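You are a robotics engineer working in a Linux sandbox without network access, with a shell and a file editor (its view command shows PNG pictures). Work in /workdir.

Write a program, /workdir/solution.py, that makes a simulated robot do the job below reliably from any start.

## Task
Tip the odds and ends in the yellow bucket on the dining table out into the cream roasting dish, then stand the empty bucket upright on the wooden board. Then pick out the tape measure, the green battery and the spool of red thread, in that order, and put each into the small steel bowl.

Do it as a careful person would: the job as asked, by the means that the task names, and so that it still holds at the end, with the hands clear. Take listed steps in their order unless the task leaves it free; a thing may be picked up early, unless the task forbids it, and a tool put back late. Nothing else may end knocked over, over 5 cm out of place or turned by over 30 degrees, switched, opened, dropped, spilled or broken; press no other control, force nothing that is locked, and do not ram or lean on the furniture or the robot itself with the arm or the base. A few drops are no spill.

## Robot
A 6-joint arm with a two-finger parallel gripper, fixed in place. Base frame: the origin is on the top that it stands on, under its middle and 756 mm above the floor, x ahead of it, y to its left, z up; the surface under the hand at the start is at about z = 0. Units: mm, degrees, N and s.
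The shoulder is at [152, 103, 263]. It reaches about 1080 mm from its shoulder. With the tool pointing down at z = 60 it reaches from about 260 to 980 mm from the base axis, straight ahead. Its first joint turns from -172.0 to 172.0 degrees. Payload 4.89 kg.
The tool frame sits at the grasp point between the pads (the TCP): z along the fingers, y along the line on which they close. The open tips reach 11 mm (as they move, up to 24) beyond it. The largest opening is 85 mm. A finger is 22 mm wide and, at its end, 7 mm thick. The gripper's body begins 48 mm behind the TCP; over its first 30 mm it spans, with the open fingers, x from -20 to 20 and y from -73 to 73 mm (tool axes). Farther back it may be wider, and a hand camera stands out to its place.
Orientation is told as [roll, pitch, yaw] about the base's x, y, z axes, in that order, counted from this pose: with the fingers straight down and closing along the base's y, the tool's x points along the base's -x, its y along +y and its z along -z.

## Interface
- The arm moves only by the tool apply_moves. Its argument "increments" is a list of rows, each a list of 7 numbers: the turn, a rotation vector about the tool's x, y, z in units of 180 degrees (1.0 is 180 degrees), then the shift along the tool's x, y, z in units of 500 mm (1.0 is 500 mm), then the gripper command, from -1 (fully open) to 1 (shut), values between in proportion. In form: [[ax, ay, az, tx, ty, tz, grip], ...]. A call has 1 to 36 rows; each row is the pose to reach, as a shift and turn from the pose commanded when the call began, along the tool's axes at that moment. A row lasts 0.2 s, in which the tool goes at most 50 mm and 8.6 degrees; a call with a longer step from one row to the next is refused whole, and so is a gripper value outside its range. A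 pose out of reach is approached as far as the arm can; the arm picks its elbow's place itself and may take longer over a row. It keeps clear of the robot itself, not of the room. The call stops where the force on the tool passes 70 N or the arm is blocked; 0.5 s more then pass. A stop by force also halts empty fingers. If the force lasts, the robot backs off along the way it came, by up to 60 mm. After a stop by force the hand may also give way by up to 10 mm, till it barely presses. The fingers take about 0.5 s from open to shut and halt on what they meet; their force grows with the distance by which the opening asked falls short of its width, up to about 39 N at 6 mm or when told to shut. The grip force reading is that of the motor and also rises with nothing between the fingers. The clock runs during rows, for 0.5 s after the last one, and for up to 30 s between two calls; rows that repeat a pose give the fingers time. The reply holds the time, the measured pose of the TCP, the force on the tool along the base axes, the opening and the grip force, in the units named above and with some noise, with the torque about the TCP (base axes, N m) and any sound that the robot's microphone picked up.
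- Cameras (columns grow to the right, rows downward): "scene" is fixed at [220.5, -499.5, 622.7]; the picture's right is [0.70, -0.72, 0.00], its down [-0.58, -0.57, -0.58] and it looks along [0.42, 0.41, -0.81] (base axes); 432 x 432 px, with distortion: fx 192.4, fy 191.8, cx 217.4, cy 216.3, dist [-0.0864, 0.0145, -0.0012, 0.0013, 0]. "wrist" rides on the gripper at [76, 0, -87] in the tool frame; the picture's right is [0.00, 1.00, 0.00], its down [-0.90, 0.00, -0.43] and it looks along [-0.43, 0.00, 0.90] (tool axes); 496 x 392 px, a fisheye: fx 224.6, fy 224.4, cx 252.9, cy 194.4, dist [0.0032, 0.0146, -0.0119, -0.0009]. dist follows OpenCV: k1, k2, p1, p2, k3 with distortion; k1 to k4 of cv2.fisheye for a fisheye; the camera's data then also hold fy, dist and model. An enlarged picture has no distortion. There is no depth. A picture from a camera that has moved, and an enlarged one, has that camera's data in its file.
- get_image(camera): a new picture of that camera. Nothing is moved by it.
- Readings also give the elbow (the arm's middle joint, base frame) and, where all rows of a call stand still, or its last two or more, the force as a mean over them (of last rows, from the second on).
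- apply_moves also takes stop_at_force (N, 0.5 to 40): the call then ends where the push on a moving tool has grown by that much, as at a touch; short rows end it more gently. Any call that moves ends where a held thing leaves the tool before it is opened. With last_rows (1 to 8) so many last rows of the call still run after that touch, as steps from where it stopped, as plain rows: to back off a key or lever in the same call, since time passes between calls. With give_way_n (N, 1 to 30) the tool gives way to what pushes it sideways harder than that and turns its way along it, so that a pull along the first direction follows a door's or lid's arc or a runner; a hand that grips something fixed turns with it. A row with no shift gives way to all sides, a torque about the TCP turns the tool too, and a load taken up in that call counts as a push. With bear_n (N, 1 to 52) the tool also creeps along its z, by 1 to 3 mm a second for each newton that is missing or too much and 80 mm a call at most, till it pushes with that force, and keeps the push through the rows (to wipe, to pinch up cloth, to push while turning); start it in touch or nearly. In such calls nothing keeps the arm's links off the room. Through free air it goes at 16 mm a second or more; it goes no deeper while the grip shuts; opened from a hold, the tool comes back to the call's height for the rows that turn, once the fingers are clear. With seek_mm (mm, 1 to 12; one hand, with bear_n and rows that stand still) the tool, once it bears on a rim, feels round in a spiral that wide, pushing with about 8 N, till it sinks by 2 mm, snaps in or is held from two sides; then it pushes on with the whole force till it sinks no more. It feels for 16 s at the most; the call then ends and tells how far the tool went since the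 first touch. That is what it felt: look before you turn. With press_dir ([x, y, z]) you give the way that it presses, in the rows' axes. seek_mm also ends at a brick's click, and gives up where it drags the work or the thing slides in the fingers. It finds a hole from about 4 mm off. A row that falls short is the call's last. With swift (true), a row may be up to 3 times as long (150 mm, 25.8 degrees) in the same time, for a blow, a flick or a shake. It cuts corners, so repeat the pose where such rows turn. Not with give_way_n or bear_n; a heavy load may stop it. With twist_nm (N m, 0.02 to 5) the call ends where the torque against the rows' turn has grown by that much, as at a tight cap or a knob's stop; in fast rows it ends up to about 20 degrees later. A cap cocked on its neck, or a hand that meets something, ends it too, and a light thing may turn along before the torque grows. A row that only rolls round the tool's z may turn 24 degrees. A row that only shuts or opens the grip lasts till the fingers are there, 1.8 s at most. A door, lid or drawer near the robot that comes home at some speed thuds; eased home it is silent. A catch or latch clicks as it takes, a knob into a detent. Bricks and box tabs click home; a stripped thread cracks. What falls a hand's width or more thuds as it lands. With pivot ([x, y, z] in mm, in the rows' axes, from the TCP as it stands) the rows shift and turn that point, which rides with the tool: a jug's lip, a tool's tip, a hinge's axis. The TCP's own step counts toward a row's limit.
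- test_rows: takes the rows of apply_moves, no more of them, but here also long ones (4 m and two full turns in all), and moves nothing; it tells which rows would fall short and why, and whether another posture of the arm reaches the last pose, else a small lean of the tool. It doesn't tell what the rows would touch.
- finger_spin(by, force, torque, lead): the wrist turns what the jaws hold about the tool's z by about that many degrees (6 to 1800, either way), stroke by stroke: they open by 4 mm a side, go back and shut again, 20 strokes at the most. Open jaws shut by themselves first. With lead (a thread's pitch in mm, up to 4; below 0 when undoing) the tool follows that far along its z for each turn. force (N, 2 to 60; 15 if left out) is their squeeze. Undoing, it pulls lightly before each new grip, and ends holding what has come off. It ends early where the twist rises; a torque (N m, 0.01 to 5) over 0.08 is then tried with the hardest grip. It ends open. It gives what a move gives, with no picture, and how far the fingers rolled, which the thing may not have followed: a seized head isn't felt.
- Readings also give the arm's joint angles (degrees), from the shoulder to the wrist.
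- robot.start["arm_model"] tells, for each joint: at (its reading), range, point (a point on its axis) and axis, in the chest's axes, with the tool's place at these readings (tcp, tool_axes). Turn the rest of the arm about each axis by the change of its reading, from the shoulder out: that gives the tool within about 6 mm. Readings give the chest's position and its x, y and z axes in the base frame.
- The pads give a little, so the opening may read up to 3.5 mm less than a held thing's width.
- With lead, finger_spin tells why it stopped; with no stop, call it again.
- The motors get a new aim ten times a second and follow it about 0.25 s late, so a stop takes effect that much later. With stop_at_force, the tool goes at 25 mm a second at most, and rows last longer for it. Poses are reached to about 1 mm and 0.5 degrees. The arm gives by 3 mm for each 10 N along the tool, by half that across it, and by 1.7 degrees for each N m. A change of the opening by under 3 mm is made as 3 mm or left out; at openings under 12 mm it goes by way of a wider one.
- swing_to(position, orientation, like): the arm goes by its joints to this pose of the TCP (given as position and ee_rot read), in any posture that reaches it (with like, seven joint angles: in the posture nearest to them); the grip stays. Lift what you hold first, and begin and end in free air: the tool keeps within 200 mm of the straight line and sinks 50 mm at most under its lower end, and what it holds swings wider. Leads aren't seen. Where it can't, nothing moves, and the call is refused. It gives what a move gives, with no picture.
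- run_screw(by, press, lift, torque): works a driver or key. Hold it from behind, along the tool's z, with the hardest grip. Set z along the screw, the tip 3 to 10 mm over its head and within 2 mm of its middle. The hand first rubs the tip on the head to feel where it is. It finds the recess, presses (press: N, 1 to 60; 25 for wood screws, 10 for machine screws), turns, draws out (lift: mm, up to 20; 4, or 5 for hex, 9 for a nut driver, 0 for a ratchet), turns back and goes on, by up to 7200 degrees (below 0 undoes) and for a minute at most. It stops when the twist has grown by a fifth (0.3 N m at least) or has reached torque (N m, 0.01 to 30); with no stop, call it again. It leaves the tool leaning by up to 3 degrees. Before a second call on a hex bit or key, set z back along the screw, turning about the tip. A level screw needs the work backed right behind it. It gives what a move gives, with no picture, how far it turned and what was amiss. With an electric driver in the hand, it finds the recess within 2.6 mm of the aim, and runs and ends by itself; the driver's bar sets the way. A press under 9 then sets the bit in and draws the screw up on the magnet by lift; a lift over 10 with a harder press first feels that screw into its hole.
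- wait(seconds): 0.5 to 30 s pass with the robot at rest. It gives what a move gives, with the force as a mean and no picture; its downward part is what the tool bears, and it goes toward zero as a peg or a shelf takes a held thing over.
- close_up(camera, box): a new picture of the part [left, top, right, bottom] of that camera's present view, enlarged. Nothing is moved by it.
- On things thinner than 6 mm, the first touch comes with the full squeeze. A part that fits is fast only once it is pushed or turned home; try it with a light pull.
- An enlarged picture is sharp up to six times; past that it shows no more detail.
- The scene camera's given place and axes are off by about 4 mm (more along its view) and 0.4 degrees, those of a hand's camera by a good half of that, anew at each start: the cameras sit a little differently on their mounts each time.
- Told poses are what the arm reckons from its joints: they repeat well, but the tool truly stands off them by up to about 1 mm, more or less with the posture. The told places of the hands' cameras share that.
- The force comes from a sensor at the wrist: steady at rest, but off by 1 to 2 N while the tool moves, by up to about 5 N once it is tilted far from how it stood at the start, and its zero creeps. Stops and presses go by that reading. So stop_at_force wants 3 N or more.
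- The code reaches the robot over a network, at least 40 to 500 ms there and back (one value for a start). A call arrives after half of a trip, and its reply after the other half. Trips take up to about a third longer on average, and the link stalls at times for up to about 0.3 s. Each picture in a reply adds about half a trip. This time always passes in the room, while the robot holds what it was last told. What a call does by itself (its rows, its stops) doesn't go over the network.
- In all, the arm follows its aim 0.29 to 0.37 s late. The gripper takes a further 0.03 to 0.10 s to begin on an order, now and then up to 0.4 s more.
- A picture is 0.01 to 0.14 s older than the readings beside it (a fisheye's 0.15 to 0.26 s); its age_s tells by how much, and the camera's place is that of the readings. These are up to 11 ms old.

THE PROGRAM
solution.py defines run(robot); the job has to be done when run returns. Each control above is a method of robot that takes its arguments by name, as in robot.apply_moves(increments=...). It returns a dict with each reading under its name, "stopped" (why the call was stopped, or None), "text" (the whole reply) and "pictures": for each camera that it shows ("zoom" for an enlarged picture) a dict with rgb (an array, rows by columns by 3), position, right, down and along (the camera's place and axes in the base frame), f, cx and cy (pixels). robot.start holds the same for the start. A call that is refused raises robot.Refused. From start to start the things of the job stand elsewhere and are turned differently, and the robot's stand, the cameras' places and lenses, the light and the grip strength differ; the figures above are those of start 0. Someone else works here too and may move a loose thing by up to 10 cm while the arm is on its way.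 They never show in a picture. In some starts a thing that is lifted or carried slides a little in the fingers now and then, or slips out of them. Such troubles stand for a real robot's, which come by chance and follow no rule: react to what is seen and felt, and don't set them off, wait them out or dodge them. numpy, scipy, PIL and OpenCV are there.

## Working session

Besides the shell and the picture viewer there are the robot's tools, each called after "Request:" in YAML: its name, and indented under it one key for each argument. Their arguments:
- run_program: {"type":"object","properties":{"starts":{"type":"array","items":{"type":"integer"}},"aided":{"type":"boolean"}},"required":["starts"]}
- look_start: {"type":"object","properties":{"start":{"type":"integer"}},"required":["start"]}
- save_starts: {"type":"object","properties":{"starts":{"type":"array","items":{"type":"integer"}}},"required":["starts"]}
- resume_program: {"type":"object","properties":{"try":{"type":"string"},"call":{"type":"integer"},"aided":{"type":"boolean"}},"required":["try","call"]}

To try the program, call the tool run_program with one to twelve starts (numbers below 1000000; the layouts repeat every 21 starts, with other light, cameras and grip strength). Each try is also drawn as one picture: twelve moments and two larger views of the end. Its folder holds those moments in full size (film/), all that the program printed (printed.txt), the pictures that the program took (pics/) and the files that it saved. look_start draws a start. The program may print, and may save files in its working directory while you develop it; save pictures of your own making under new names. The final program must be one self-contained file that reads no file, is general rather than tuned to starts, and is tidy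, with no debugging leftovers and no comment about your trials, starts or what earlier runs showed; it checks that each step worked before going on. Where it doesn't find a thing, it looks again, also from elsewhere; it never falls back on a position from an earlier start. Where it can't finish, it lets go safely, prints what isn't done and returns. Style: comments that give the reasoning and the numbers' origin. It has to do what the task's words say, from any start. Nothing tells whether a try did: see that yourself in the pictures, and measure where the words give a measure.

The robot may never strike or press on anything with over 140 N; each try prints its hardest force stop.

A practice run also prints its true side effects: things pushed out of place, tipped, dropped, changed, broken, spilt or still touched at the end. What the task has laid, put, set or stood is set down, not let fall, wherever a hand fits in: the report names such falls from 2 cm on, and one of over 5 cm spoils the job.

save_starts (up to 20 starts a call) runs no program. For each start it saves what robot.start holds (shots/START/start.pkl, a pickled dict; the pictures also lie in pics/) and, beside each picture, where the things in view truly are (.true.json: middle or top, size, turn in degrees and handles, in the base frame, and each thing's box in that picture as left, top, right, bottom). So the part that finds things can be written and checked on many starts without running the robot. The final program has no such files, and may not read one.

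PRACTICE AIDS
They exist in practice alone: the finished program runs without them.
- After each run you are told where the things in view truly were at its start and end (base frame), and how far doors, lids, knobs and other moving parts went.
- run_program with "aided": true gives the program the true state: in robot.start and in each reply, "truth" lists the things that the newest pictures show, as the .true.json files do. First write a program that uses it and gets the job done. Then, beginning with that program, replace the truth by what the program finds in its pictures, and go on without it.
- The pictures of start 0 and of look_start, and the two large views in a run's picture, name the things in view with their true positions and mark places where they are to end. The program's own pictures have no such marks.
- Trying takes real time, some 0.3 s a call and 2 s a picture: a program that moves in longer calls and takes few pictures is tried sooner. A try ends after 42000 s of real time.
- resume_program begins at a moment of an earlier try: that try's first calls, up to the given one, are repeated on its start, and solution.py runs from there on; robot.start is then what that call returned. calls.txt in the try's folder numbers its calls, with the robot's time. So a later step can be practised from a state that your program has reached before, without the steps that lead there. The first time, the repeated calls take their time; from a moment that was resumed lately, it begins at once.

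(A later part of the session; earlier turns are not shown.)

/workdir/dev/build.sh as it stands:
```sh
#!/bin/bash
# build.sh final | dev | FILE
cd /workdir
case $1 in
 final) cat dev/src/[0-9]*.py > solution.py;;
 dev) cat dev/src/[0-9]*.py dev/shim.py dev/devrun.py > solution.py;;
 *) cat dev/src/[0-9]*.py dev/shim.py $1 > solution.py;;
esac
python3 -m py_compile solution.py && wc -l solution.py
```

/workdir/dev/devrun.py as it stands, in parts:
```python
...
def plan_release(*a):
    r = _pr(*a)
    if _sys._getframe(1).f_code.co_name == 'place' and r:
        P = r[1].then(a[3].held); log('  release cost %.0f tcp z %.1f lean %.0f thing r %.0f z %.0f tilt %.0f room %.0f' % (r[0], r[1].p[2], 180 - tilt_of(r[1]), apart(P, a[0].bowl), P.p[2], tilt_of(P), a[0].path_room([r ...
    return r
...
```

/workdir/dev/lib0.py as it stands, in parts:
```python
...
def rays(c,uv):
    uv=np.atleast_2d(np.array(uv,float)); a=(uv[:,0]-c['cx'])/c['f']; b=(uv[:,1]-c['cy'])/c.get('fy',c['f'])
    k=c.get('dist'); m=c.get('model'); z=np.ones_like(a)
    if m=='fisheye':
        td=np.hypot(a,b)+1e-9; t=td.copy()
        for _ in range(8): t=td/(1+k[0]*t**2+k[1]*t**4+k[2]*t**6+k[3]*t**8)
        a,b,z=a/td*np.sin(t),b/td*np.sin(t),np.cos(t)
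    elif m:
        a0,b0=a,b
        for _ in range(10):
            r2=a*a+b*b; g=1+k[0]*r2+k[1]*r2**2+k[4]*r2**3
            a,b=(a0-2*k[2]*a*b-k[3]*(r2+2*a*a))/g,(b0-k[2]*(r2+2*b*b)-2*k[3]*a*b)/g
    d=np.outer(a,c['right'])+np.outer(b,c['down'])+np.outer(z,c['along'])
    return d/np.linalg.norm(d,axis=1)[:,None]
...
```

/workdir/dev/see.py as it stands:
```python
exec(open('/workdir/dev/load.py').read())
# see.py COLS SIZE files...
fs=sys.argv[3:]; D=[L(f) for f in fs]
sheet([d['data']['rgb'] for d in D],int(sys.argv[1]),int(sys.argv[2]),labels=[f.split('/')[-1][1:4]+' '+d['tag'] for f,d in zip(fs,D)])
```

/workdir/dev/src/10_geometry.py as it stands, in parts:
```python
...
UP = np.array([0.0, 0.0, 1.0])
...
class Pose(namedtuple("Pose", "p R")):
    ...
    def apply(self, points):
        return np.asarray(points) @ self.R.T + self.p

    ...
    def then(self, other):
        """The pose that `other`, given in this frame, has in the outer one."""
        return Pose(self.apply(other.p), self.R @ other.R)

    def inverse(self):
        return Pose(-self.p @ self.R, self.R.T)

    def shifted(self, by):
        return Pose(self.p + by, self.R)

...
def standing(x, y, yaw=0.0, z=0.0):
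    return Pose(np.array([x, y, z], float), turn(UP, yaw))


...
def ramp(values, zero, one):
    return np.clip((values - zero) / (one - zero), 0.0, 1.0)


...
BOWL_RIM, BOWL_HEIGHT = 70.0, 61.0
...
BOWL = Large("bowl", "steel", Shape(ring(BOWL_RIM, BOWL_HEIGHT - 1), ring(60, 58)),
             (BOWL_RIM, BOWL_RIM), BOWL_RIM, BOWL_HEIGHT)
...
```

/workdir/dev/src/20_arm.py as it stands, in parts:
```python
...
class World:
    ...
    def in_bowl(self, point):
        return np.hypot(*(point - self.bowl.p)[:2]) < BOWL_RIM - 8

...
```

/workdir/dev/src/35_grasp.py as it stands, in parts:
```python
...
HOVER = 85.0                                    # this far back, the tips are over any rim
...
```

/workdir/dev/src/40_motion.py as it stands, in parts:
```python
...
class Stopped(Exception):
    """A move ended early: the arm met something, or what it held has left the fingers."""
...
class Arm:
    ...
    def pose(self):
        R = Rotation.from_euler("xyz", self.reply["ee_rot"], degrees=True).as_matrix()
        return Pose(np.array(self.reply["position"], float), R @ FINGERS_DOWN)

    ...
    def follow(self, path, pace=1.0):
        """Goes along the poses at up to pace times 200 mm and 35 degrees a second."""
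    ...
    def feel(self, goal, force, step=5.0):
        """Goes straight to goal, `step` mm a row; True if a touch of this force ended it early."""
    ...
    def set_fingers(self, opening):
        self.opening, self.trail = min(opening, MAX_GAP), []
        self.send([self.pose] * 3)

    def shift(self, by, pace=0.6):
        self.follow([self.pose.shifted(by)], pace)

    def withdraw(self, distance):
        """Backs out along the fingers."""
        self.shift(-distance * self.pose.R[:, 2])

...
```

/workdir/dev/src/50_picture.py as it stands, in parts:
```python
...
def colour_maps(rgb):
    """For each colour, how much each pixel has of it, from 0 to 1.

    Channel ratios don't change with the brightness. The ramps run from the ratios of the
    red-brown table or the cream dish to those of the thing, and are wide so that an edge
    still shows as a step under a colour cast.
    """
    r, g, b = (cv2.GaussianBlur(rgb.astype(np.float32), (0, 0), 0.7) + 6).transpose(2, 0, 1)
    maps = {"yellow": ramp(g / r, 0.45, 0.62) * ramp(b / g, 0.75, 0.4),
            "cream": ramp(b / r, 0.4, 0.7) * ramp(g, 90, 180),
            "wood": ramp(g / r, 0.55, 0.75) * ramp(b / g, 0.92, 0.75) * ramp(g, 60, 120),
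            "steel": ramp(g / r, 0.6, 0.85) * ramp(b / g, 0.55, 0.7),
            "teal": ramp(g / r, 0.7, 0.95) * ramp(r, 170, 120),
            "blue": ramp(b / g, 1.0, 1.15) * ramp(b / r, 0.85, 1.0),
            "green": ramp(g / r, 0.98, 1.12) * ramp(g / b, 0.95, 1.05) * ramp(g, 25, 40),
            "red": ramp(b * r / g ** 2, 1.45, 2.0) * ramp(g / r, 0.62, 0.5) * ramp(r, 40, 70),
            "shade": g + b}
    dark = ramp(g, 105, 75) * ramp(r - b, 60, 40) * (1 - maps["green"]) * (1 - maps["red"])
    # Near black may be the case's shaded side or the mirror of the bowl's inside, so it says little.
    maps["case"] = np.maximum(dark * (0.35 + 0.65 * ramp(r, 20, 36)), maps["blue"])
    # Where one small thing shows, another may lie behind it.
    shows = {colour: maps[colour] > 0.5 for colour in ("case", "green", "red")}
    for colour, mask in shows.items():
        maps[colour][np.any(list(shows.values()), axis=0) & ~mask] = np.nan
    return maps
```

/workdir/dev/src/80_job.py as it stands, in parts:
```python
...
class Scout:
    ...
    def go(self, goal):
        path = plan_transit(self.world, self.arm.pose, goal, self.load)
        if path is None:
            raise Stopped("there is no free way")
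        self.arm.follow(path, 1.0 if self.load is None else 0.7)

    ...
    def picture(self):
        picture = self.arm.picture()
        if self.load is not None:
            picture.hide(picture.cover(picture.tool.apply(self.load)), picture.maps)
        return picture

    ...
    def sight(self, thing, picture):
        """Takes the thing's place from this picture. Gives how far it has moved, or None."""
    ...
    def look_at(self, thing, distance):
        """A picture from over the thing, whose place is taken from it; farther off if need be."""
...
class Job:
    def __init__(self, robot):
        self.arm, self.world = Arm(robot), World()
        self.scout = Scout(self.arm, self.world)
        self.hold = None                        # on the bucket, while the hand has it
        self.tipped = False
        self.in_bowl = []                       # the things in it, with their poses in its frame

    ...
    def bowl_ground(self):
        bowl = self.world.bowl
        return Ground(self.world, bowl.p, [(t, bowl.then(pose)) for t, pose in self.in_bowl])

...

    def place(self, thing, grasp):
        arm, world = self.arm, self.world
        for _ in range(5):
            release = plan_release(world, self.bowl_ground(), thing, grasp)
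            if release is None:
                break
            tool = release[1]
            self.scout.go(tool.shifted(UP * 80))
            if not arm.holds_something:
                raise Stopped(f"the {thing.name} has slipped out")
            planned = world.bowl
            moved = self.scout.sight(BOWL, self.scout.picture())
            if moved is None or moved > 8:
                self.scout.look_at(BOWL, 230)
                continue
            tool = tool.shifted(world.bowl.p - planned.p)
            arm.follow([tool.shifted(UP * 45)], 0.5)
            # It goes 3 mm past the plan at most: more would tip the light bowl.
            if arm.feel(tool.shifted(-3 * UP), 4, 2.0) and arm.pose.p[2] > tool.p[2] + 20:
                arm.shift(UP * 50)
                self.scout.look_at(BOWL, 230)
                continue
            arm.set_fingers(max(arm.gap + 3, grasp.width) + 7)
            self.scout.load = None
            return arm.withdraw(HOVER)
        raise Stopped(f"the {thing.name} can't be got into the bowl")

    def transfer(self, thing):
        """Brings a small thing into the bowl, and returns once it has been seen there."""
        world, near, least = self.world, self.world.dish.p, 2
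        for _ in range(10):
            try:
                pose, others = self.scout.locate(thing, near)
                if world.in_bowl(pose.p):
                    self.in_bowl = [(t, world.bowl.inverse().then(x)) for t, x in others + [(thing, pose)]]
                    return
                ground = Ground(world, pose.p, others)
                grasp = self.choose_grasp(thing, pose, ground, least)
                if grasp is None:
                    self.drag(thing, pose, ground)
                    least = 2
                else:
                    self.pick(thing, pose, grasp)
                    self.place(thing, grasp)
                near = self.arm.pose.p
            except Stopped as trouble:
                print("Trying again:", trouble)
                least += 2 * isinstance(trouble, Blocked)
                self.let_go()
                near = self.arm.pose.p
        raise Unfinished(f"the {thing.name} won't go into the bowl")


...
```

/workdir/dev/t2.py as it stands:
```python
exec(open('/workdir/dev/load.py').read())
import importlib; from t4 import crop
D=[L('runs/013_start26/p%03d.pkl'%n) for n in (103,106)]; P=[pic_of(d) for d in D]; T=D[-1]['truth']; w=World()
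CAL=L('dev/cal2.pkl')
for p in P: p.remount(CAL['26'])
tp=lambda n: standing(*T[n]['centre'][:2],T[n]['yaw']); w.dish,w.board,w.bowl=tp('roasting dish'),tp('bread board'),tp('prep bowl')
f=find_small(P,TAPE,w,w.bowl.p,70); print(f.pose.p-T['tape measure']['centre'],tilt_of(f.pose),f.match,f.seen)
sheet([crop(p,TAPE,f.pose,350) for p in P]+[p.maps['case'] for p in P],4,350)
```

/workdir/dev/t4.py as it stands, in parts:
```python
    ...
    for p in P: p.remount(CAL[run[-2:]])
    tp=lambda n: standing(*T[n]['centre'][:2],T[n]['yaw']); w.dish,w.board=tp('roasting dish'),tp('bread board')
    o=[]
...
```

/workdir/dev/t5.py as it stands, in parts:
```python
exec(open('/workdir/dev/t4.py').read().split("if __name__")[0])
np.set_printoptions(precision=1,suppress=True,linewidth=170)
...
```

View /workdir/dev/m.png

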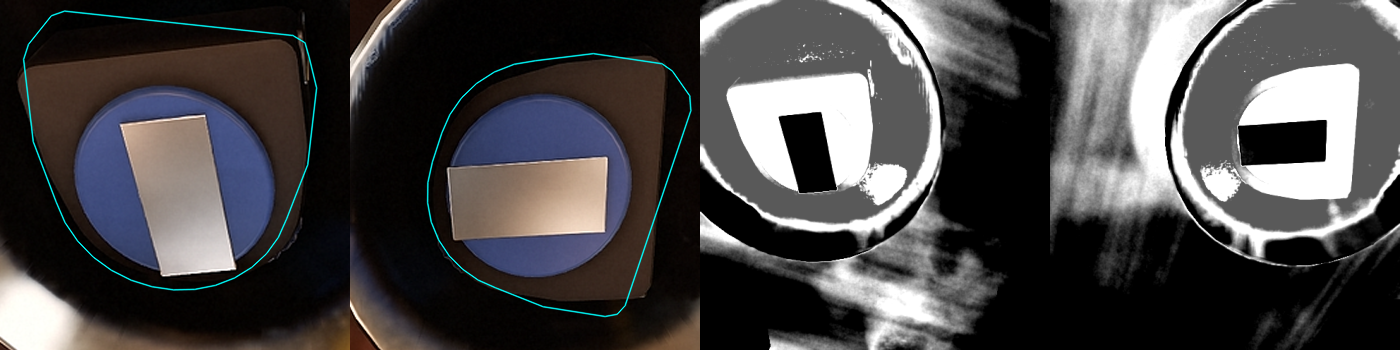

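```bash
cd /workdir; cat > dev/sub.py <<'E'
def sub(f,a,b):
    f=f if '/' in f else __import__('glob').glob('/workdir/dev/src/'+f+'*')[0]
    s=open(f).read(); assert s.count(a)==1,(f,a,s.count(a)); open(f,'w').write(s.replace(a,b))
E
python3 - <<'E'
exec(open('dev/sub.py').read())
sub('50','''ramp(b / r, 0.85, 1.0),''','''ramp(b / r, 0.85, 1.0) * ramp(b, 22, 38),''')
sub('dev/t4.py',"w.dish,w.board=tp('roasting dish'),tp('bread board')","w.dish,w.board=tp('roasting dish'),tp('bread board'); w.bowl=standing(2000,0)")
s=open('dev/src/80_job.py').read()
a=s.index('    def place(self, thing, grasp):'); b=s.index('    def transfer(self, thing):')
s=s[:a]+'''    def place(self, thing, grasp):
        arm, world, met_before = self.arm, self.world, False
        for _ in range(4):
            release = plan_release(world, self.bowl_ground(), thing, grasp)
            if release is None:
                break
            tool = release[1]
            self.scout.go(tool.shifted(UP * 80))
            if not arm.holds_something:
                raise Stopped(f"the {thing.name} has slipped out")
            planned = world.bowl
            moved = self.scout.sight(BOWL, self.scout.picture())
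            if moved is None or moved > 8:
                self.scout.look_at(BOWL, 230)
                continue
            tool = tool.shifted(world.bowl.p - planned.p)
            arm.follow([tool.shifted(UP * 45)], 0.5)
            # It goes 3 mm past the plan at most: more would tip the light bowl.
            arm.feel(tool.shifted(-3 * UP), 4, 2.0)
            # An early touch may be the rim of a bowl that has just been moved. If it comes again
            # after a new look, it is a thing in the bowl, and this one may as well lie on that.
            under_rim = arm.pose.apply(self.scout.load)[:, 2].min() < BOWL_HEIGHT - 5
            if arm.pose.p[2] < tool.p[2] + 15 or (met_before and under_rim):
                arm.set_fingers(max(arm.gap + 3, grasp.width) + 7)
                self.scout.load = None
                return arm.withdraw(HOVER)
            met_before = True
            arm.shift(UP * 50)
            self.scout.look_at(BOWL, 230)
        raise Stopped(f"the {thing.name} can't be got into the bowl")

'''+s[b:]
open('dev/src/80_job.py','w').write(s)
sub('80','''self.in_bowl = []                       # the things in it, with their poses in its frame''','''self.in_bowl = {}                       # by name: each thing in it, and its pose in its frame''')
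sub('80','''for t, pose in self.in_bowl])''','''for t, pose in self.in_bowl.values()])''')
sub('80','''                    self.in_bowl = [(t, world.bowl.inverse().then(x)) for t, x in others + [(thing, pose)]]
''','''                    for other, place in others + [(thing, pose)]:
                        self.in_bowl[other.name] = other, world.bowl.inverse().then(place)
''')
sub('80','''        for _ in range(10):
            try:
                pose, others''','''        for _ in range(8):
            try:
                pose, others''')
E
python3 dev/t2.py; python3 dev/t4.py z | cut -c1-220; dev/build.sh dev
```

```text
[-1.76268637 -0.63621789  5.51201692] 5.246772780907066 0.883729685080729 1.0
t0 | [-0.9 -1.3  0. ] m0.97 s1.00 tilt0 1.5s | [-0.8 -0.5  0. ] m0.85 s0.83 tilt90 0.4s | [-0.3  1.1  0. ] m0.96 s1.00 tilt90 0.5s
24 | [0.5 0.1 0. ] m0.89 s1.00 tilt0 0.8s | [0.5 0.  0. ] m0.92 s0.99 tilt90 0.3s | [ 0.4 -0.3  0. ] m0.98 s0.98 tilt90 0.4s
26 | [-1.3  1.4  0. ] m0.96 s1.00 tilt0 1.5s | [-1.8  0.5  0. ] m0.97 s0.98 tilt90 0.4s | [-0.4  0.7  0. ] m0.97 s0.95 tilt90 0.3s
28 | [-0.5 -0.6  0. ] m0.98 s1.00 tilt0 1.1s | [0.2 0.7 0. ] m0.97 s0.98 tilt90 0.3s | [0.4 0.7 0. ] m0.97 s0.97 tilt90 0.3s
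29 | [-1.1 -1.6  0. ] m0.97 s1.00 tilt0 1.0s | [-2.1 -3.1  0. ] m0.91 s0.98 tilt90 0.3s | [-1.9 -1.8  0. ] m0.97 s0.95 tilt90 0.3s
30 | [0.3 1.1 0. ] m0.95 s1.00 tilt0 1.0s | [-1.6 -3.   0. ] m0.93 s0.96 tilt90 0.3s | [0.3 1.1 0. ] m0.98 s0.99 tilt90 0.3s
31 | [-1.3 -1.1  0. ] m0.97 s0.99 tilt0 1.0s | [ 0.6 -0.1  0. ] m0.92 s0.92 tilt90 0.3s | [-0.3 -0.   0. ] m0.86 s1.00 tilt0 0.3s
32 | [-1.  -0.7  0. ] m0.93 s1.00 tilt0 1.0s | [-1.5 -0.5  0. ] m0.96 s0.98 tilt90 0.3s | [-0.8  0.3  0. ] m0.95 s1.00 tilt90 0.3s
1924 solution.py
```

Request:
run_program:
  starts: [26,1,3,10]
  aided: true

```text
start 26: the program ran to its end; ended at 358 s after 185 calls; force stops 0; side effects: none; picture: runs/014_start26/film.png
truly, at the start (base frame, mm): bucket middle [304.0, -332.0, 133.0], turned -45.0 degrees; roasting dish middle [587.0, -587.0, 30.0], turned -45.0 degrees; bread board middle [523.0, -71.0, 8.0], turned 45.0 degrees; tape measure middle [332.0, -304.0, 37.0], turned -45.0 degrees; prep bowl middle [839.0, -304.0, 30.0], turned 54.0 degrees; battery middle [255.0, -325.0, 11.0], turned -45.0 degrees; spool of thread middle [304.0, -389.0, 24.0], turned -45.0 degrees; bucket handle middle [210.0, -426.0, 238.0], turned to 93.0 degrees (shut 93.0, open -93.0)
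truly, at the end (base frame, mm): bucket middle [527.0, -69.0, 149.0], turned 74.0 degrees; roasting dish middle [587.0, -587.0, 30.0], turned -45.0 degrees; bread board middle [523.0, -71.0, 8.0], turned 45.0 degrees; tape measure middle [840.0, -301.0, 27.0], turned 162.0 degrees; prep bowl middle [838.0, -306.0, 30.0], turned 53.0 degrees; battery middle [870.0, -300.0, 49.0], turned 16.0 degrees; spool of thread middle [845.0, -346.0, 56.0], turned 55.0 degrees; bucket handle middle [655.0, -105.0, 254.0], turned to 93.0 degrees (shut 93.0, open -93.0)
truly, parts that move: bucket handle turns from 93 (shut) to -93 (open) degrees: 93 at the start, 65.8 to 93 on the way, 93 at the end
Done.

start 1: the program ran to its end; ended at 357 s after 195 calls; force stops 0; side effects: none; picture: runs/014_start1/film.png
truly, at the start (base frame, mm): bucket middle [340.0, -297.0, 133.0], turned -45.0 degrees; roasting dish middle [706.0, -469.0, 30.0], turned -134.0 degrees; bread board middle [559.0, -35.0, 8.0], turned 45.0 degrees; tape measure middle [368.0, -269.0, 37.0], turned -45.0 degrees; prep bowl middle [1030.0, -232.0, 30.0], turned 114.0 degrees; battery middle [290.0, -289.0, 11.0], turned -45.0 degrees; spool of thread middle [340.0, -353.0, 24.0], turned -45.0 degrees; table candle middle [332.0, 163.0, 185.0], turned -45.0 degrees; bucket handle middle [246.0, -391.0, 238.0], turned to 93.0 degrees (shut 93.0, open -93.0)
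truly, at the end (base frame, mm): bucket middle [572.0, -38.0, 149.0], turned 15.0 degrees; roasting dish middle [706.0, -469.0, 30.0], turned -134.0 degrees; bread board middle [559.0, -35.0, 8.0], turned 45.0 degrees; tape measure middle [1034.0, -229.0, 28.0], turned -7.0 degrees; prep bowl middle [1030.0, -233.0, 30.0], turned 115.0 degrees; battery middle [1030.0, -199.0, 45.0], turned 25.0 degrees; spool of thread middle [990.0, -218.0, 49.0], turned 159.0 degrees; bucket handle middle [606.0, -166.0, 254.0], turned to 93.0 degrees (shut 93.0, open -93.0)
truly, parts that move: bucket handle turns from 93 (shut) to -93 (open) degrees: 93 at the start, 67.1 to 93 on the way, 93 at the end
Done.

start 3: the program ran to its end; ended at 443 s after 250 calls; force stops 0; side effects: none; picture: runs/014_start3/film.png
truly, at the start (base frame, mm): bucket middle [670.0, -450.0, 133.0], turned 90.0 degrees; roasting dish middle [487.0, 80.0, 30.0], turned -80.0 degrees; bread board middle [330.0, -480.0, 8.0], turned 180.0 degrees; tape measure middle [630.0, -450.0, 37.0], turned 90.0 degrees; prep bowl middle [347.0, -181.0, 30.0], turned -152.0 degrees; battery middle [699.0, -490.0, 11.0], turned 90.0 degrees; spool of thread middle [710.0, -410.0, 24.0], turned 90.0 degrees
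truly, at the end (base frame, mm): bucket middle [335.0, -477.0, 149.0], turned 97.0 degrees; roasting dish middle [488.0, 78.0, 30.0], turned -80.0 degrees; tape measure middle [347.0, -178.0, 28.0], turned 155.0 degrees; prep bowl middle [345.0, -182.0, 30.0], turned -153.0 degrees; battery middle [465.0, 5.0, 12.0], turned -13.0 degrees; spool of thread middle [480.0, -3.0, 26.0], turned -104.0 degrees
truly, parts that move: bucket handle turns from 93 (shut) to -93 (open) degrees: 93 at the start, 69.4 to 93 on the way, 93 at the end
Trying again: stopped in row 11: the held thing left the tool; the commanded pose is now the measured one
Trying again: the fingers haven't closed on the battery
Trying again: the fingers haven't closed on the battery
Stopped, as the battery won't go into the bowl. Not done: putting the battery into the bowl; putting the spool into the bowl; checking that the bucket still stands on the board

start 10: the program ran to its end; ended at 441 s after 233 calls; force stops 0; side effects: none; picture: runs/014_start10/film.png
truly, at the start (base frame, mm): bucket middle [304.0, -262.0, 133.0], turned -45.0 degrees; roasting dish middle [587.0, -516.0, 30.0], turned -45.0 degrees; bread board middle [523.0, 0.0, 8.0], turned 45.0 degrees; tape measure middle [332.0, -233.0, 37.0], turned -45.0 degrees; prep bowl middle [1001.0, -116.0, 30.0], turned -117.0 degrees; battery middle [255.0, -254.0, 11.0], turned -45.0 degrees; spool of thread middle [304.0, -318.0, 24.0], turned -45.0 degrees; bucket handle middle [210.0, -355.0, 238.0], turned to 93.0 degrees (shut 93.0, open -93.0)
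truly, at the end (base frame, mm): bucket middle [516.0, -7.0, 149.0], turned -9.0 degrees; roasting dish middle [587.0, -516.0, 30.0], turned -45.0 degrees; bread board middle [523.0, 0.0, 8.0], turned 45.0 degrees; tape measure middle [1004.0, -111.0, 28.0], turned -158.0 degrees; prep bowl middle [1001.0, -118.0, 30.0], turned -116.0 degrees; battery middle [966.0, -113.0, 43.0], turned 82.0 degrees; spool of thread middle [1003.0, -98.0, 59.0], turned 0.0 degrees; bucket handle middle [496.0, -138.0, 254.0], turned to 93.0 degrees (shut 93.0, open -93.0)
truly, parts that move: bucket handle turns from 93 (shut) to -93 (open) degrees: 93 at the start, 66.9 to 93 on the way, 93 at the end
Trying again: stopped in row 20: the held thing left the tool; the commanded pose is now the measured one
Done.
```

```bash
cd /workdir; grep -v -E "^[0-9]+ (t|get_image|close_up) " runs/014_start3/log.txt | cut -c1-190 | sed -n 8,110p
```

```text
  >> take_bucket  cpu 3.8
  >> sight (np.float64(2.5), 'dish [485, 80, 0] yaw 99 tilt 0 err [-2, 0]') cpu 0.1
  >> tip_bucket  cpu 1.5
  >> sight (np.float64(1.2), 'board [329, -479, 0] yaw -0 tilt 0 err [-1, 1]') cpu 0.1
  >> stand_bucket  cpu 1.6
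  >> look_at_bucket ('bucket [334, -477, 16] yaw -171 tilt 0 err [-1, 0]', 0) cpu 0.1
  >> sight (np.float64(4.0), 'dish [487, 78, 0] yaw 100 tilt 0 err [-1, 0]') cpu 0.1
  find_small tape measure ([518.0, 56.0, 21.0], np.float64(0.94), np.float64(1.0))
  find_small battery ([471.0, 22.0, 30.0], np.float64(0.82), np.float64(0.78))
  find_small spool ([479.0, -3.0, 27.0], np.float64(0.99), np.float64(0.95))
  >> locate ['tape measure [518, 56, 21] yaw 40 tilt 0 err [0, 1, 0]', 'battery [471, 22, 30] yaw -18 tilt 12 err [6, 17, 18]', 'spool [479, -3, 27] yaw 43 tilt 114 err [-1, 0, 1]'] cpu 3.2
  >> choose_grasp ('cost 6 open 83 width 66 lean 0 z 29.5', [0.0, 0.0, 8.0]) cpu 2.3
  >> lies_there True cpu 0.1
  >> pick  cpu 0.2
  release cost 30 tcp z 38.2 lean 0 thing r 0 z 30 tilt 0 room 82
  >> sight (np.float64(1.6), 'bowl [347, -180, 0] yaw 0 tilt 0 err [0, 1]') cpu 0.0
  >> place  cpu 0.6
  >> sight (np.float64(1.6), 'bowl [346, -182, 0] yaw 0 tilt 0 err [1, 0]') cpu 0.0
  find_small tape measure ([348.0, -177.0, 33.0], np.float64(0.87), np.float64(1.0))
  find_small battery None
  find_small spool None
  >> locate ['tape measure [348, -177, 33] yaw -37 tilt 5 err [1, 1, 5]'] cpu 2.0
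  >> sight (np.float64(1.0), 'dish [487, 78, 0] yaw 100 tilt 0 err [-1, 0]') cpu 0.0
  find_small battery ([473.0, 12.0, 30.0], np.float64(0.93), np.float64(0.54))
  find_small tape measure None
  find_small spool ([480.0, -3.0, 25.0], np.float64(0.98), np.float64(0.99))
  >> locate ['battery [473, 12, 30] yaw -137 tilt 31 err [8, 7, 18]', 'spool [480, -3, 25] yaw 77 tilt 107 err [0, 0, -1]'] cpu 1.0
  >> choose_grasp None cpu 1.7
  >> drag  cpu 0.1
  >> sight (np.float64(0.6), 'dish [487, 78, 0] yaw 100 tilt 0 err [-1, 0]') cpu 0.0
  find_small battery ([475.0, 10.0, 28.0], np.float64(0.95), np.float64(0.42))
  find_small tape measure None
  find_small spool ([480.0, -3.0, 26.0], np.float64(0.98), np.float64(0.98))
  >> locate ['battery [475, 10, 28] yaw -65 tilt 41 err [10, 5, 16]', 'spool [480, -3, 26] yaw 84 tilt 110 err [0, 0, 0]'] cpu 1.2
  >> choose_grasp None cpu 1.6
  >> drag  cpu 0.2
  >> sight (np.float64(0.2), 'dish [487, 78, 0] yaw 100 tilt 0 err [-1, 0]') cpu 0.1
  find_small battery ([471.0, 17.0, 30.0], np.float64(0.92), np.float64(0.77))
  find_small tape measure None
  find_small spool ([480.0, -3.0, 26.0], np.float64(0.97), np.float64(0.98))
  >> locate ['battery [471, 17, 30] yaw -147 tilt 0 err [6, 12, 18]', 'spool [480, -3, 26] yaw 81 tilt 110 err [0, 0, 0]'] cpu 1.1
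  >> choose_grasp ('cost 29 open 22 width 14 lean 8 z 49.4', [-8.0, 0.0, 19.0]) cpu 4.5
  >> lies_there True cpu 0.0
  !! pick Blocked("the fingers haven't closed on the battery")
  >> let_go  cpu 0.0
  >> sight (np.float64(0.2), 'dish [487, 78, 0] yaw 100 tilt 0 err [-1, 0]') cpu 0.1
  find_small battery ([471.0, 17.0, 30.0], np.float64(0.93), np.float64(0.75))
  find_small tape measure None
  find_small spool ([480.0, -3.0, 26.0], np.float64(0.98), np.float64(0.98))
  >> locate ['battery [471, 17, 30] yaw -152 tilt 0 err [6, 12, 18]', 'spool [480, -3, 26] yaw 82 tilt 111 err [0, 0, 0]'] cpu 1.4
  >> choose_grasp None cpu 1.8
  >> drag  cpu 0.1
  >> sight (np.float64(0.4), 'dish [486, 78, 0] yaw 100 tilt 0 err [-2, 0]') cpu 0.1
  find_small battery ([474.0, 8.0, 27.0], np.float64(0.95), np.float64(0.41))
  find_small tape measure None
  find_small spool ([480.0, -3.0, 26.0], np.float64(0.98), np.float64(0.99))
  >> locate ['battery [474, 8, 27] yaw -37 tilt 46 err [9, 3, 15]', 'spool [480, -3, 26] yaw 73 tilt 109 err [0, 0, 0]'] cpu 1.0
  >> choose_grasp None cpu 1.3
  >> drag  cpu 0.1
  >> sight (np.float64(0.4), 'dish [486, 78, 0] yaw 100 tilt 0 err [-2, 0]') cpu 0.1
  find_small battery ([474.0, 13.0, 30.0], np.float64(0.91), np.float64(0.54))
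  find_small tape measure None
  find_small spool ([480.0, -3.0, 26.0], np.float64(0.98), np.float64(0.98))
  >> locate ['battery [474, 13, 30] yaw -125 tilt 29 err [9, 8, 18]', 'spool [480, -3, 26] yaw 83 tilt 109 err [0, 0, 0]'] cpu 1.1
  >> choose_grasp None cpu 2.0
  >> drag  cpu 0.1
  >> sight (np.float64(0.3), 'dish [486, 77, 0] yaw 100 tilt 0 err [-2, -1]') cpu 0.0
  find_small battery ([475.0, 7.0, 24.0], np.float64(0.92), np.float64(0.37))
  find_small tape measure None
  find_small spool ([480.0, -3.0, 26.0], np.float64(0.98), np.float64(0.99))
  >> locate ['battery [475, 7, 24] yaw 22 tilt 57 err [10, 2, 12]', 'spool [480, -3, 26] yaw 80 tilt 111 err [0, 0, 0]'] cpu 1.1
  >> choose_grasp None cpu 1.2
  >> drag  cpu 0.1
  >> sight (np.float64(0.3), 'dish [487, 78, 0] yaw 100 tilt 0 err [-1, 0]') cpu 0.1
  find_small battery ([471.0, 17.0, 30.0], np.float64(0.91), np.float64(0.77))
  find_small tape measure None
  find_small spool ([480.0, -3.0, 25.0], np.float64(0.98), np.float64(0.99))
  >> locate ['battery [471, 17, 30] yaw -147 tilt 0 err [6, 12, 18]', 'spool [480, -3, 25] yaw 75 tilt 108 err [0, 0, -1]'] cpu 1.0
  >> choose_grasp ('cost 28 open 22 width 14 lean 0 z 50.0', [-8.0, 0.0, 20.0]) cpu 4.4
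  >> lies_there True cpu 0.0
  !! pick Blocked("the fingers haven't closed on the battery")
  >> let_go  cpu 0.0
  >> let_go  cpu 0.0
```

View /workdir/runs/014_start26/film.png

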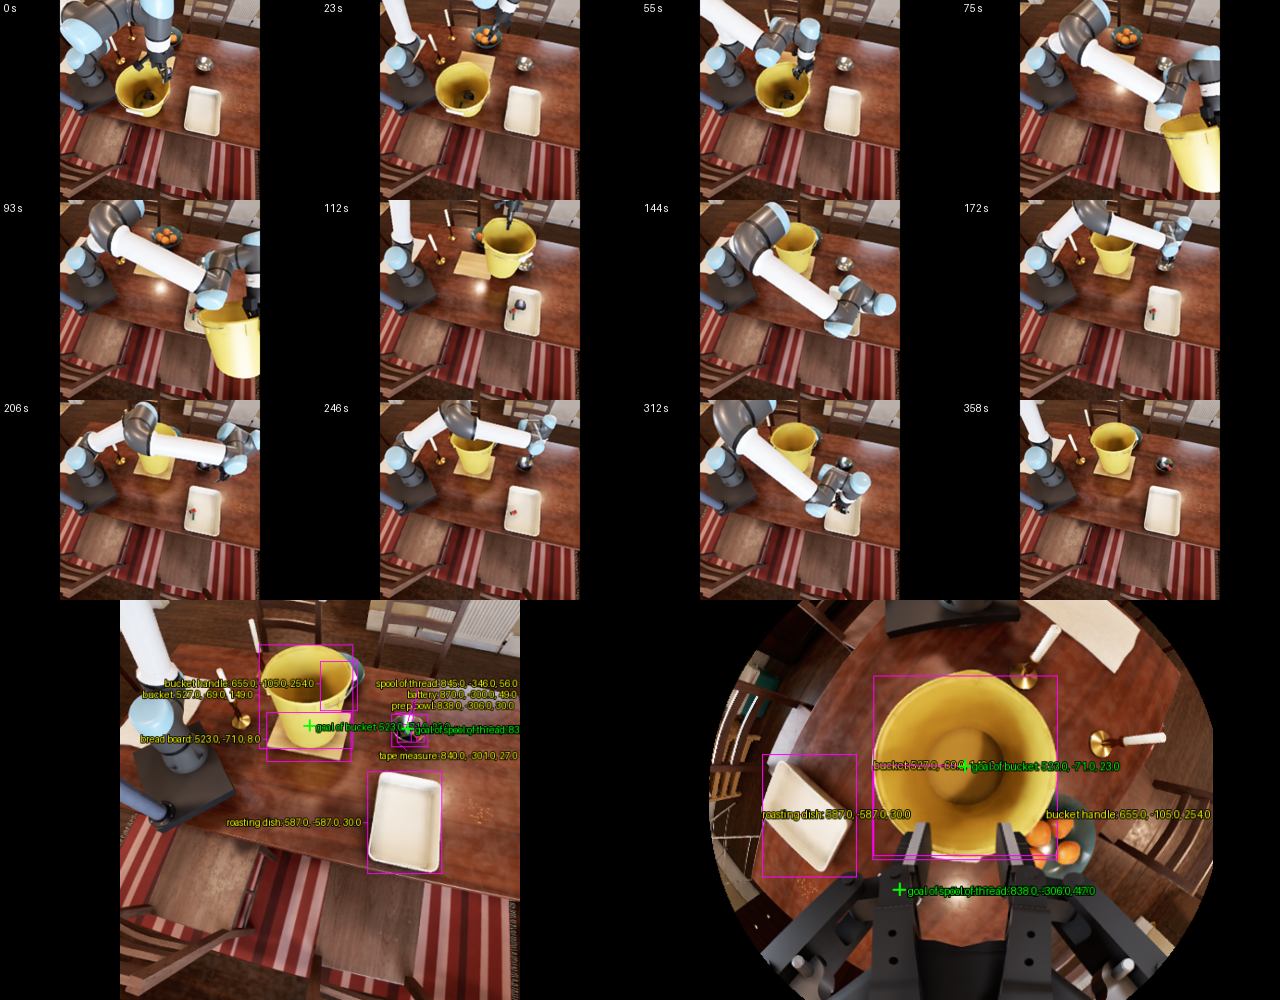

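```bash
cd /workdir; grep -E "close_up|STOP" runs/014_start3/log.txt | cut -c1-220 | head -20; grep -E "STOP" runs/014_start10/log.txt | cut -c1-260; f=$(grep close_up runs/014_start3/log.txt | awk '{printf "runs/014_start3/p%03d.pkl ", $1}' | cut -d' ' -f1,2,5,6); python3 dev/see.py 4 380 $f
```

```text
35 t 62.1 follow<carry<take_bucket<g<see_to_bucket rows 11 p [558.8, -527.3, 340.0] F [-0.3, -0.4, -6.4] gap 9.6 22.0 STOP stopped in row 11: the held thing left the tool; the commanded pose is now the measured one
39 t 66.5 feel<let_go<g<see_to_bucket rows 10 p [562.9, -525.3, 255.2] F [0.0, 0.0, -2.0] gap 8.0 22.0 STOP stopped in row 4: the force on the tool changed by as much as was asked; the commanded pose now lies on the row'
80 t 157.3 feel<stand_bucket<g<see_to_bucket rows 22 p [220.3, -556.9, 244.6] F [0.4, -0.1, -2.2] gap 16.0 22.1 STOP stopped in row 19: the force on the tool changed by as much as was asked; the commanded pose now lies o
92 close_up  close_up<locate<g<transfer
95 close_up  close_up<locate<g<transfer
110 t 209.0 feel<place<g<transfer rows 25 p [347.2, -180.9, 42.5] F [0.3, -0.6, -1.9] gap 67.8 18.5 STOP stopped in row 23: the force on the tool changed by as much as was asked; the commanded pose now lies on the row's 
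119 close_up  close_up<locate<g<transfer
122 close_up  close_up<locate<g<transfer
128 close_up  close_up<locate<g<transfer
131 close_up  close_up<locate<g<transfer
143 close_up  close_up<locate<g<transfer
146 close_up  close_up<locate<g<transfer
158 close_up  close_up<locate<g<transfer
161 close_up  close_up<locate<g<transfer
176 close_up  close_up<locate<g<transfer
179 close_up  close_up<locate<g<transfer
191 close_up  close_up<locate<g<transfer
194 close_up  close_up<locate<g<transfer
206 close_up  close_up<locate<g<transfer
209 close_up  close_up<locate<g<transfer
60 t 127.6 feel<stand_bucket<g<see_to_bucket rows 22 p [465.1, 121.6, 240.8] F [-0.3, 0.2, -3.0] gap 13.4 43.8 STOP stopped in row 20: the force on the tool changed by as much as was asked; the commanded pose now lies on the row's line, as far along as the too
125 t 253.0 follow<go<place<g<transfer rows 27 p [884.6, -171.2, 148.0] F [0.1, -0.2, 0.2] gap 0.0 35.6 STOP stopped in row 20: the held thing left the tool; the commanded pose is now the measured one heard: thud
202 t 390.8 feel<place<g<transfer rows 25 p [1005.1, -106.5, 81.5] F [-0.1, 0.2, 1.6] gap 40.0 42.9 STOP stopped in row 3: the force on the tool changed by as much as was asked; the commanded pose now lies on the row's line, as far along as the tool got
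218 t 416.1 feel<place<g<transfer rows 25 p [1005.1, -106.4, 81.5] F [0.0, -0.2, 2.3] gap 40.0 42.6 STOP stopped in row 3: the force on the tool changed by as much as was asked; the commanded pose now lies on the row's line, as far along as the tool got
```

View /workdir/dev/m.png

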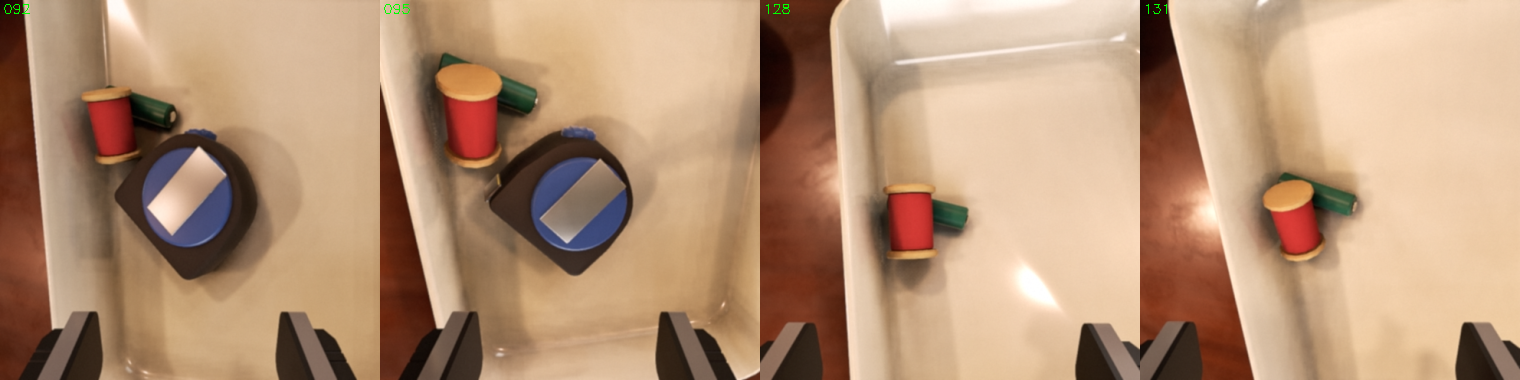

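```bash
cd /workdir; for s in 10 1 26; do echo == $s; grep -E ">> (locate|choose)|release|!!|feel<place|feel<pick" runs/014_start$s/log.txt | cut -c1-230 | sed -e 's/; the commanded.*//' -e 's/ cpu.*//'; done
```

```text
== 10
  >> locate ['tape measure [646, -426, 21] yaw -143 tilt 0 err [0, 0, 0]', 'spool [573, -498, 20] yaw 50 tilt 90 err [0, 0, 0]']
  >> choose_grasp ('cost 7 open 83 width 66 lean 0 z 29.5', [-0.0, 0.0, 8.0])
82 t 168.8 feel<pick<g<transfer rows 23 p [646.3, -425.2, 29.0] F [0.0, 0.4, 0.0] gap 83.5 0.0
  release cost 39 tcp z 43.2 lean 18 thing r 0 z 35 tilt 18 room 17
94 t 194.5 feel<place<g<transfer rows 26 p [999.0, -115.4, 40.7] F [0.1, 0.7, -0.7] gap 67.5 40.8
  >> locate ['tape measure [1002, -112, 37] yaw 20 tilt 0 err [-3, -1, 9]']
  >> locate ['battery [504, -470, 12] yaw 136 tilt 90 err [0, 1, 0]', 'spool [573, -498, 20] yaw 47 tilt 90 err [0, 0, 0]']
  >> choose_grasp ('cost 26 open 57 width 49 lean 0 z 27.8', [8.0, 0.0, 16.0])
120 t 242.7 feel<pick<g<transfer rows 23 p [509.6, -475.9, 28.2] F [0.7, 0.3, 0.4] gap 57.0 0.0
  release cost 60 tcp z 73.6 lean 18 thing r 38 z 56 tilt 81 room 34
  !! place Stopped('stopped in row 20: the held thing left the tool
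  >> locate ['battery [846, -200, 7] yaw 143 tilt 90 err [1, 0, 0]']
  >> choose_grasp ('cost 8 open 30 width 14 lean 0 z 26.0', [0.0, 0.0, 19.0])
154 t 305.1 feel<pick<g<transfer rows 23 p [845.4, -200.4, 25.6] F [0.3, 0.1, 0.6] gap 30.1 0.1
  release cost 60 tcp z 74.7 lean 18 thing r 38 z 57 tilt 73 room 49
164 t 324.1 feel<place<g<transfer rows 25 p [958.5, -118.9, 72.1] F [2.0, 0.5, 1.4] gap 13.4 44.2
  >> locate ['battery [967, -113, 43] yaw -92 tilt 100 err [1, 0, 0]', 'tape measure [922, -178, 40] yaw -30 tilt 69 err [-82, -67, 12]']
  >> locate ['spool [572, -498, 20] yaw -136 tilt 90 err [-1, 0, 0]']
  >> choose_grasp ('cost 7 open 56 width 40 lean 0 z 33.7', [0.0, 0.0, 14.0])
190 t 371.3 feel<pick<g<transfer rows 23 p [572.4, -497.5, 33.7] F [0.0, 0.0, 0.1] gap 56.3 0.0
  release cost 35 tcp z 36.5 lean 26 thing r 18 z 24 tilt 108 room 10
202 t 390.8 feel<place<g<transfer rows 25 p [1005.1, -106.5, 81.5] F [-0.1, 0.2, 1.6] gap 40.0 42.9 STOP stopped in row 3: the force on the tool changed by as much as was asked
  release cost 35 tcp z 36.5 lean 26 thing r 18 z 24 tilt 108 room 11
218 t 416.1 feel<place<g<transfer rows 25 p [1005.1, -106.4, 81.5] F [0.0, -0.2, 2.3] gap 40.0 42.6 STOP stopped in row 3: the force on the tool changed by as much as was asked
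  >> locate ['spool [1003, -97, 59] yaw -172 tilt 87 err [0, 1, 0]', 'tape measure [1004, -111, 36] yaw 11 tilt 7 err [0, 0, 8]', 'battery [967, -113, 44] yaw -69 tilt 105 err [1, 0, 1]']
== 1
  >> locate ['tape measure [631, -415, 21] yaw -50 tilt 0 err [-1, 0, 0]', 'battery [678, -457, 12] yaw 2 tilt 90 err [-1, -1, 0]', 'spool [638, -517, 20] yaw 39 tilt 90 err [0, -2, 0]']
  >> choose_grasp ('cost 5 open 83 width 66 lean 0 z 29.5', [0.0, 0.0, 8.0])
88 t 160.2 feel<pick<g<transfer rows 23 p [631.1, -415.4, 29.3] F [-0.4, 0.2, -0.6] gap 83.2 0.1
  release cost 60 tcp z 54.8 lean 26 thing r 8 z 47 tilt 26 room 9
98 t 178.8 feel<place<g<transfer rows 26 p [1018.5, -232.6, 53.5] F [-0.2, -0.5, -0.4] gap 67.2 37.4
  >> locate ['tape measure [1031, -235, 47] yaw 26 tilt 133 err [-2, -2, 18]']
  >> locate ['battery [678, -458, 12] yaw -179 tilt 90 err [-1, -2, 0]', 'spool [636, -517, 20] yaw -144 tilt 90 err [-2, -2, 0]']
  >> choose_grasp ('cost 8 open 30 width 14 lean 0 z 31.0', [0.0, 0.0, 19.0])
128 t 231.6 feel<pick<g<transfer rows 23 p [679.0, -457.9, 30.8] F [-0.4, 0.3, 0.0] gap 30.4 0.0
  release cost 70 tcp z 78.6 lean 26 thing r 38 z 62 tilt 94 room 15
138 t 250.5 feel<place<g<transfer rows 26 p [1022.0, -197.9, 76.1] F [-0.9, -2.5, 1.1] gap 13.7 37.8
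  >> locate ['battery [1032, -200, 44] yaw 4 tilt 78 err [0, -1, 0]', 'tape measure [1034, -234, 32] yaw -2 tilt 22 err [1, -1, 4]']
  >> locate ['spool [637, -516, 20] yaw -140 tilt 90 err [-1, -1, 0]']
  >> choose_grasp ('cost 10 open 52 width 40 lean 0 z 33.7', [4.0, 0.0, 14.0])
166 t 303.1 feel<pick<g<transfer rows 23 p [640.5, -514.2, 33.3] F [-0.4, -0.4, 0.1] gap 52.4 0.0
  release cost 64 tcp z 73.7 lean 26 thing r 38 z 60 tilt 81 room 31
176 t 322.3 feel<place<g<transfer rows 25 p [991.2, -223.0, 71.2] F [-1.7, -0.6, 0.8] gap 40.0 37.6
  >> locate ['spool [990, -219, 49] yaw 155 tilt 92 err [0, -1, 0]', 'tape measure [1032, -232, 39] yaw 85 tilt 38 err [-2, -3, 11]', 'battery [1030, -200, 46] yaw 13 tilt 79 err [0, -1, 1]']
== 26
  >> locate ['tape measure [605, -546, 21] yaw -46 tilt 0 err [-1, 0, 0]', 'battery [514, -588, 12] yaw 137 tilt 90 err [-1, 0, 0]', 'spool [532, -555, 20] yaw 75 tilt 90 err [-1, 0, 0]']
  >> choose_grasp ('cost 5 open 83 width 66 lean 0 z 29.5', [0.0, 0.0, 8.0])
82 t 162.6 feel<pick<g<transfer rows 23 p [605.2, -546.0, 29.6] F [0.7, -0.8, -0.3] gap 83.2 0.0
  release cost 30 tcp z 38.7 lean 0 thing r 0 z 30 tilt 0 room 38
92 t 180.1 feel<place<g<transfer rows 25 p [838.2, -304.2, 40.5] F [0.1, -0.6, -2.9] gap 67.5 34.6 STOP stopped in row 24: the force on the tool changed by as much as was asked
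  >> locate ['tape measure [839, -300, 34] yaw -21 tilt 6 err [-1, 1, 7]']
  >> locate ['battery [514, -589, 12] yaw 137 tilt 90 err [-1, -1, 0]', 'spool [532, -555, 20] yaw -105 tilt 90 err [-1, 0, 0]']
  >> choose_grasp ('cost 10 open 30 width 14 lean 0 z 31.0', [4.0, 0.0, 19.0])
120 t 233.3 feel<pick<g<transfer rows 23 p [510.9, -591.9, 31.2] F [0.2, -0.3, 0.0] gap 29.5 0.1
  release cost 57 tcp z 75.3 lean 0 thing r 28 z 56 tilt 90 room 35
130 t 252.2 feel<place<g<transfer rows 25 p [868.0, -310.3, 72.7] F [0.1, -0.6, 0.3] gap 14.0 34.4
  >> locate ['battery [868, -300, 49] yaw 36 tilt 86 err [-2, 0, 0]', 'tape measure [838, -302, 33] yaw -27 tilt 15 err [-2, -1, 6]']
  >> locate ['spool [528, -568, 20] yaw -107 tilt 90 err [-2, -1, 0]']
  >> choose_grasp ('cost 6 open 46 width 30 lean 0 z 34.7', [0.0, 0.0, 15.0])
158 t 307.5 feel<pick<g<transfer rows 23 p [528.6, -567.4, 34.8] F [0.2, -0.3, 0.0] gap 46.5 0.1
  release cost 64 tcp z 75.9 lean 10 thing r 38 z 61 tilt 81 room 41
168 t 326.2 feel<place<g<transfer rows 26 p [848.2, -345.4, 73.1] F [0.5, -0.5, -0.4] gap 24.5 33.9
  >> locate ['spool [851, -354, 49] yaw 114 tilt 80 err [6, -8, -7]', 'tape measure [839, -301, 30] yaw -112 tilt 13 err [-1, 0, 3]', 'battery [868, -300, 51] yaw 32 tilt 85 err [-2, 0, 2]']
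```

```bash
cd /workdir; f=""; for s in 26 1 10; do f="$f $(grep close_up runs/014_start$s/log.txt | awk -v s=$s '{printf "runs/014_start%s/p%03d.pkl\n", s, $1}' | tail -6 | sed -n '1p;2p;5p;6p' | tr '\n' ' ')"; done; python3 dev/see.py 4 330 $f
```

```text
(no output)
```

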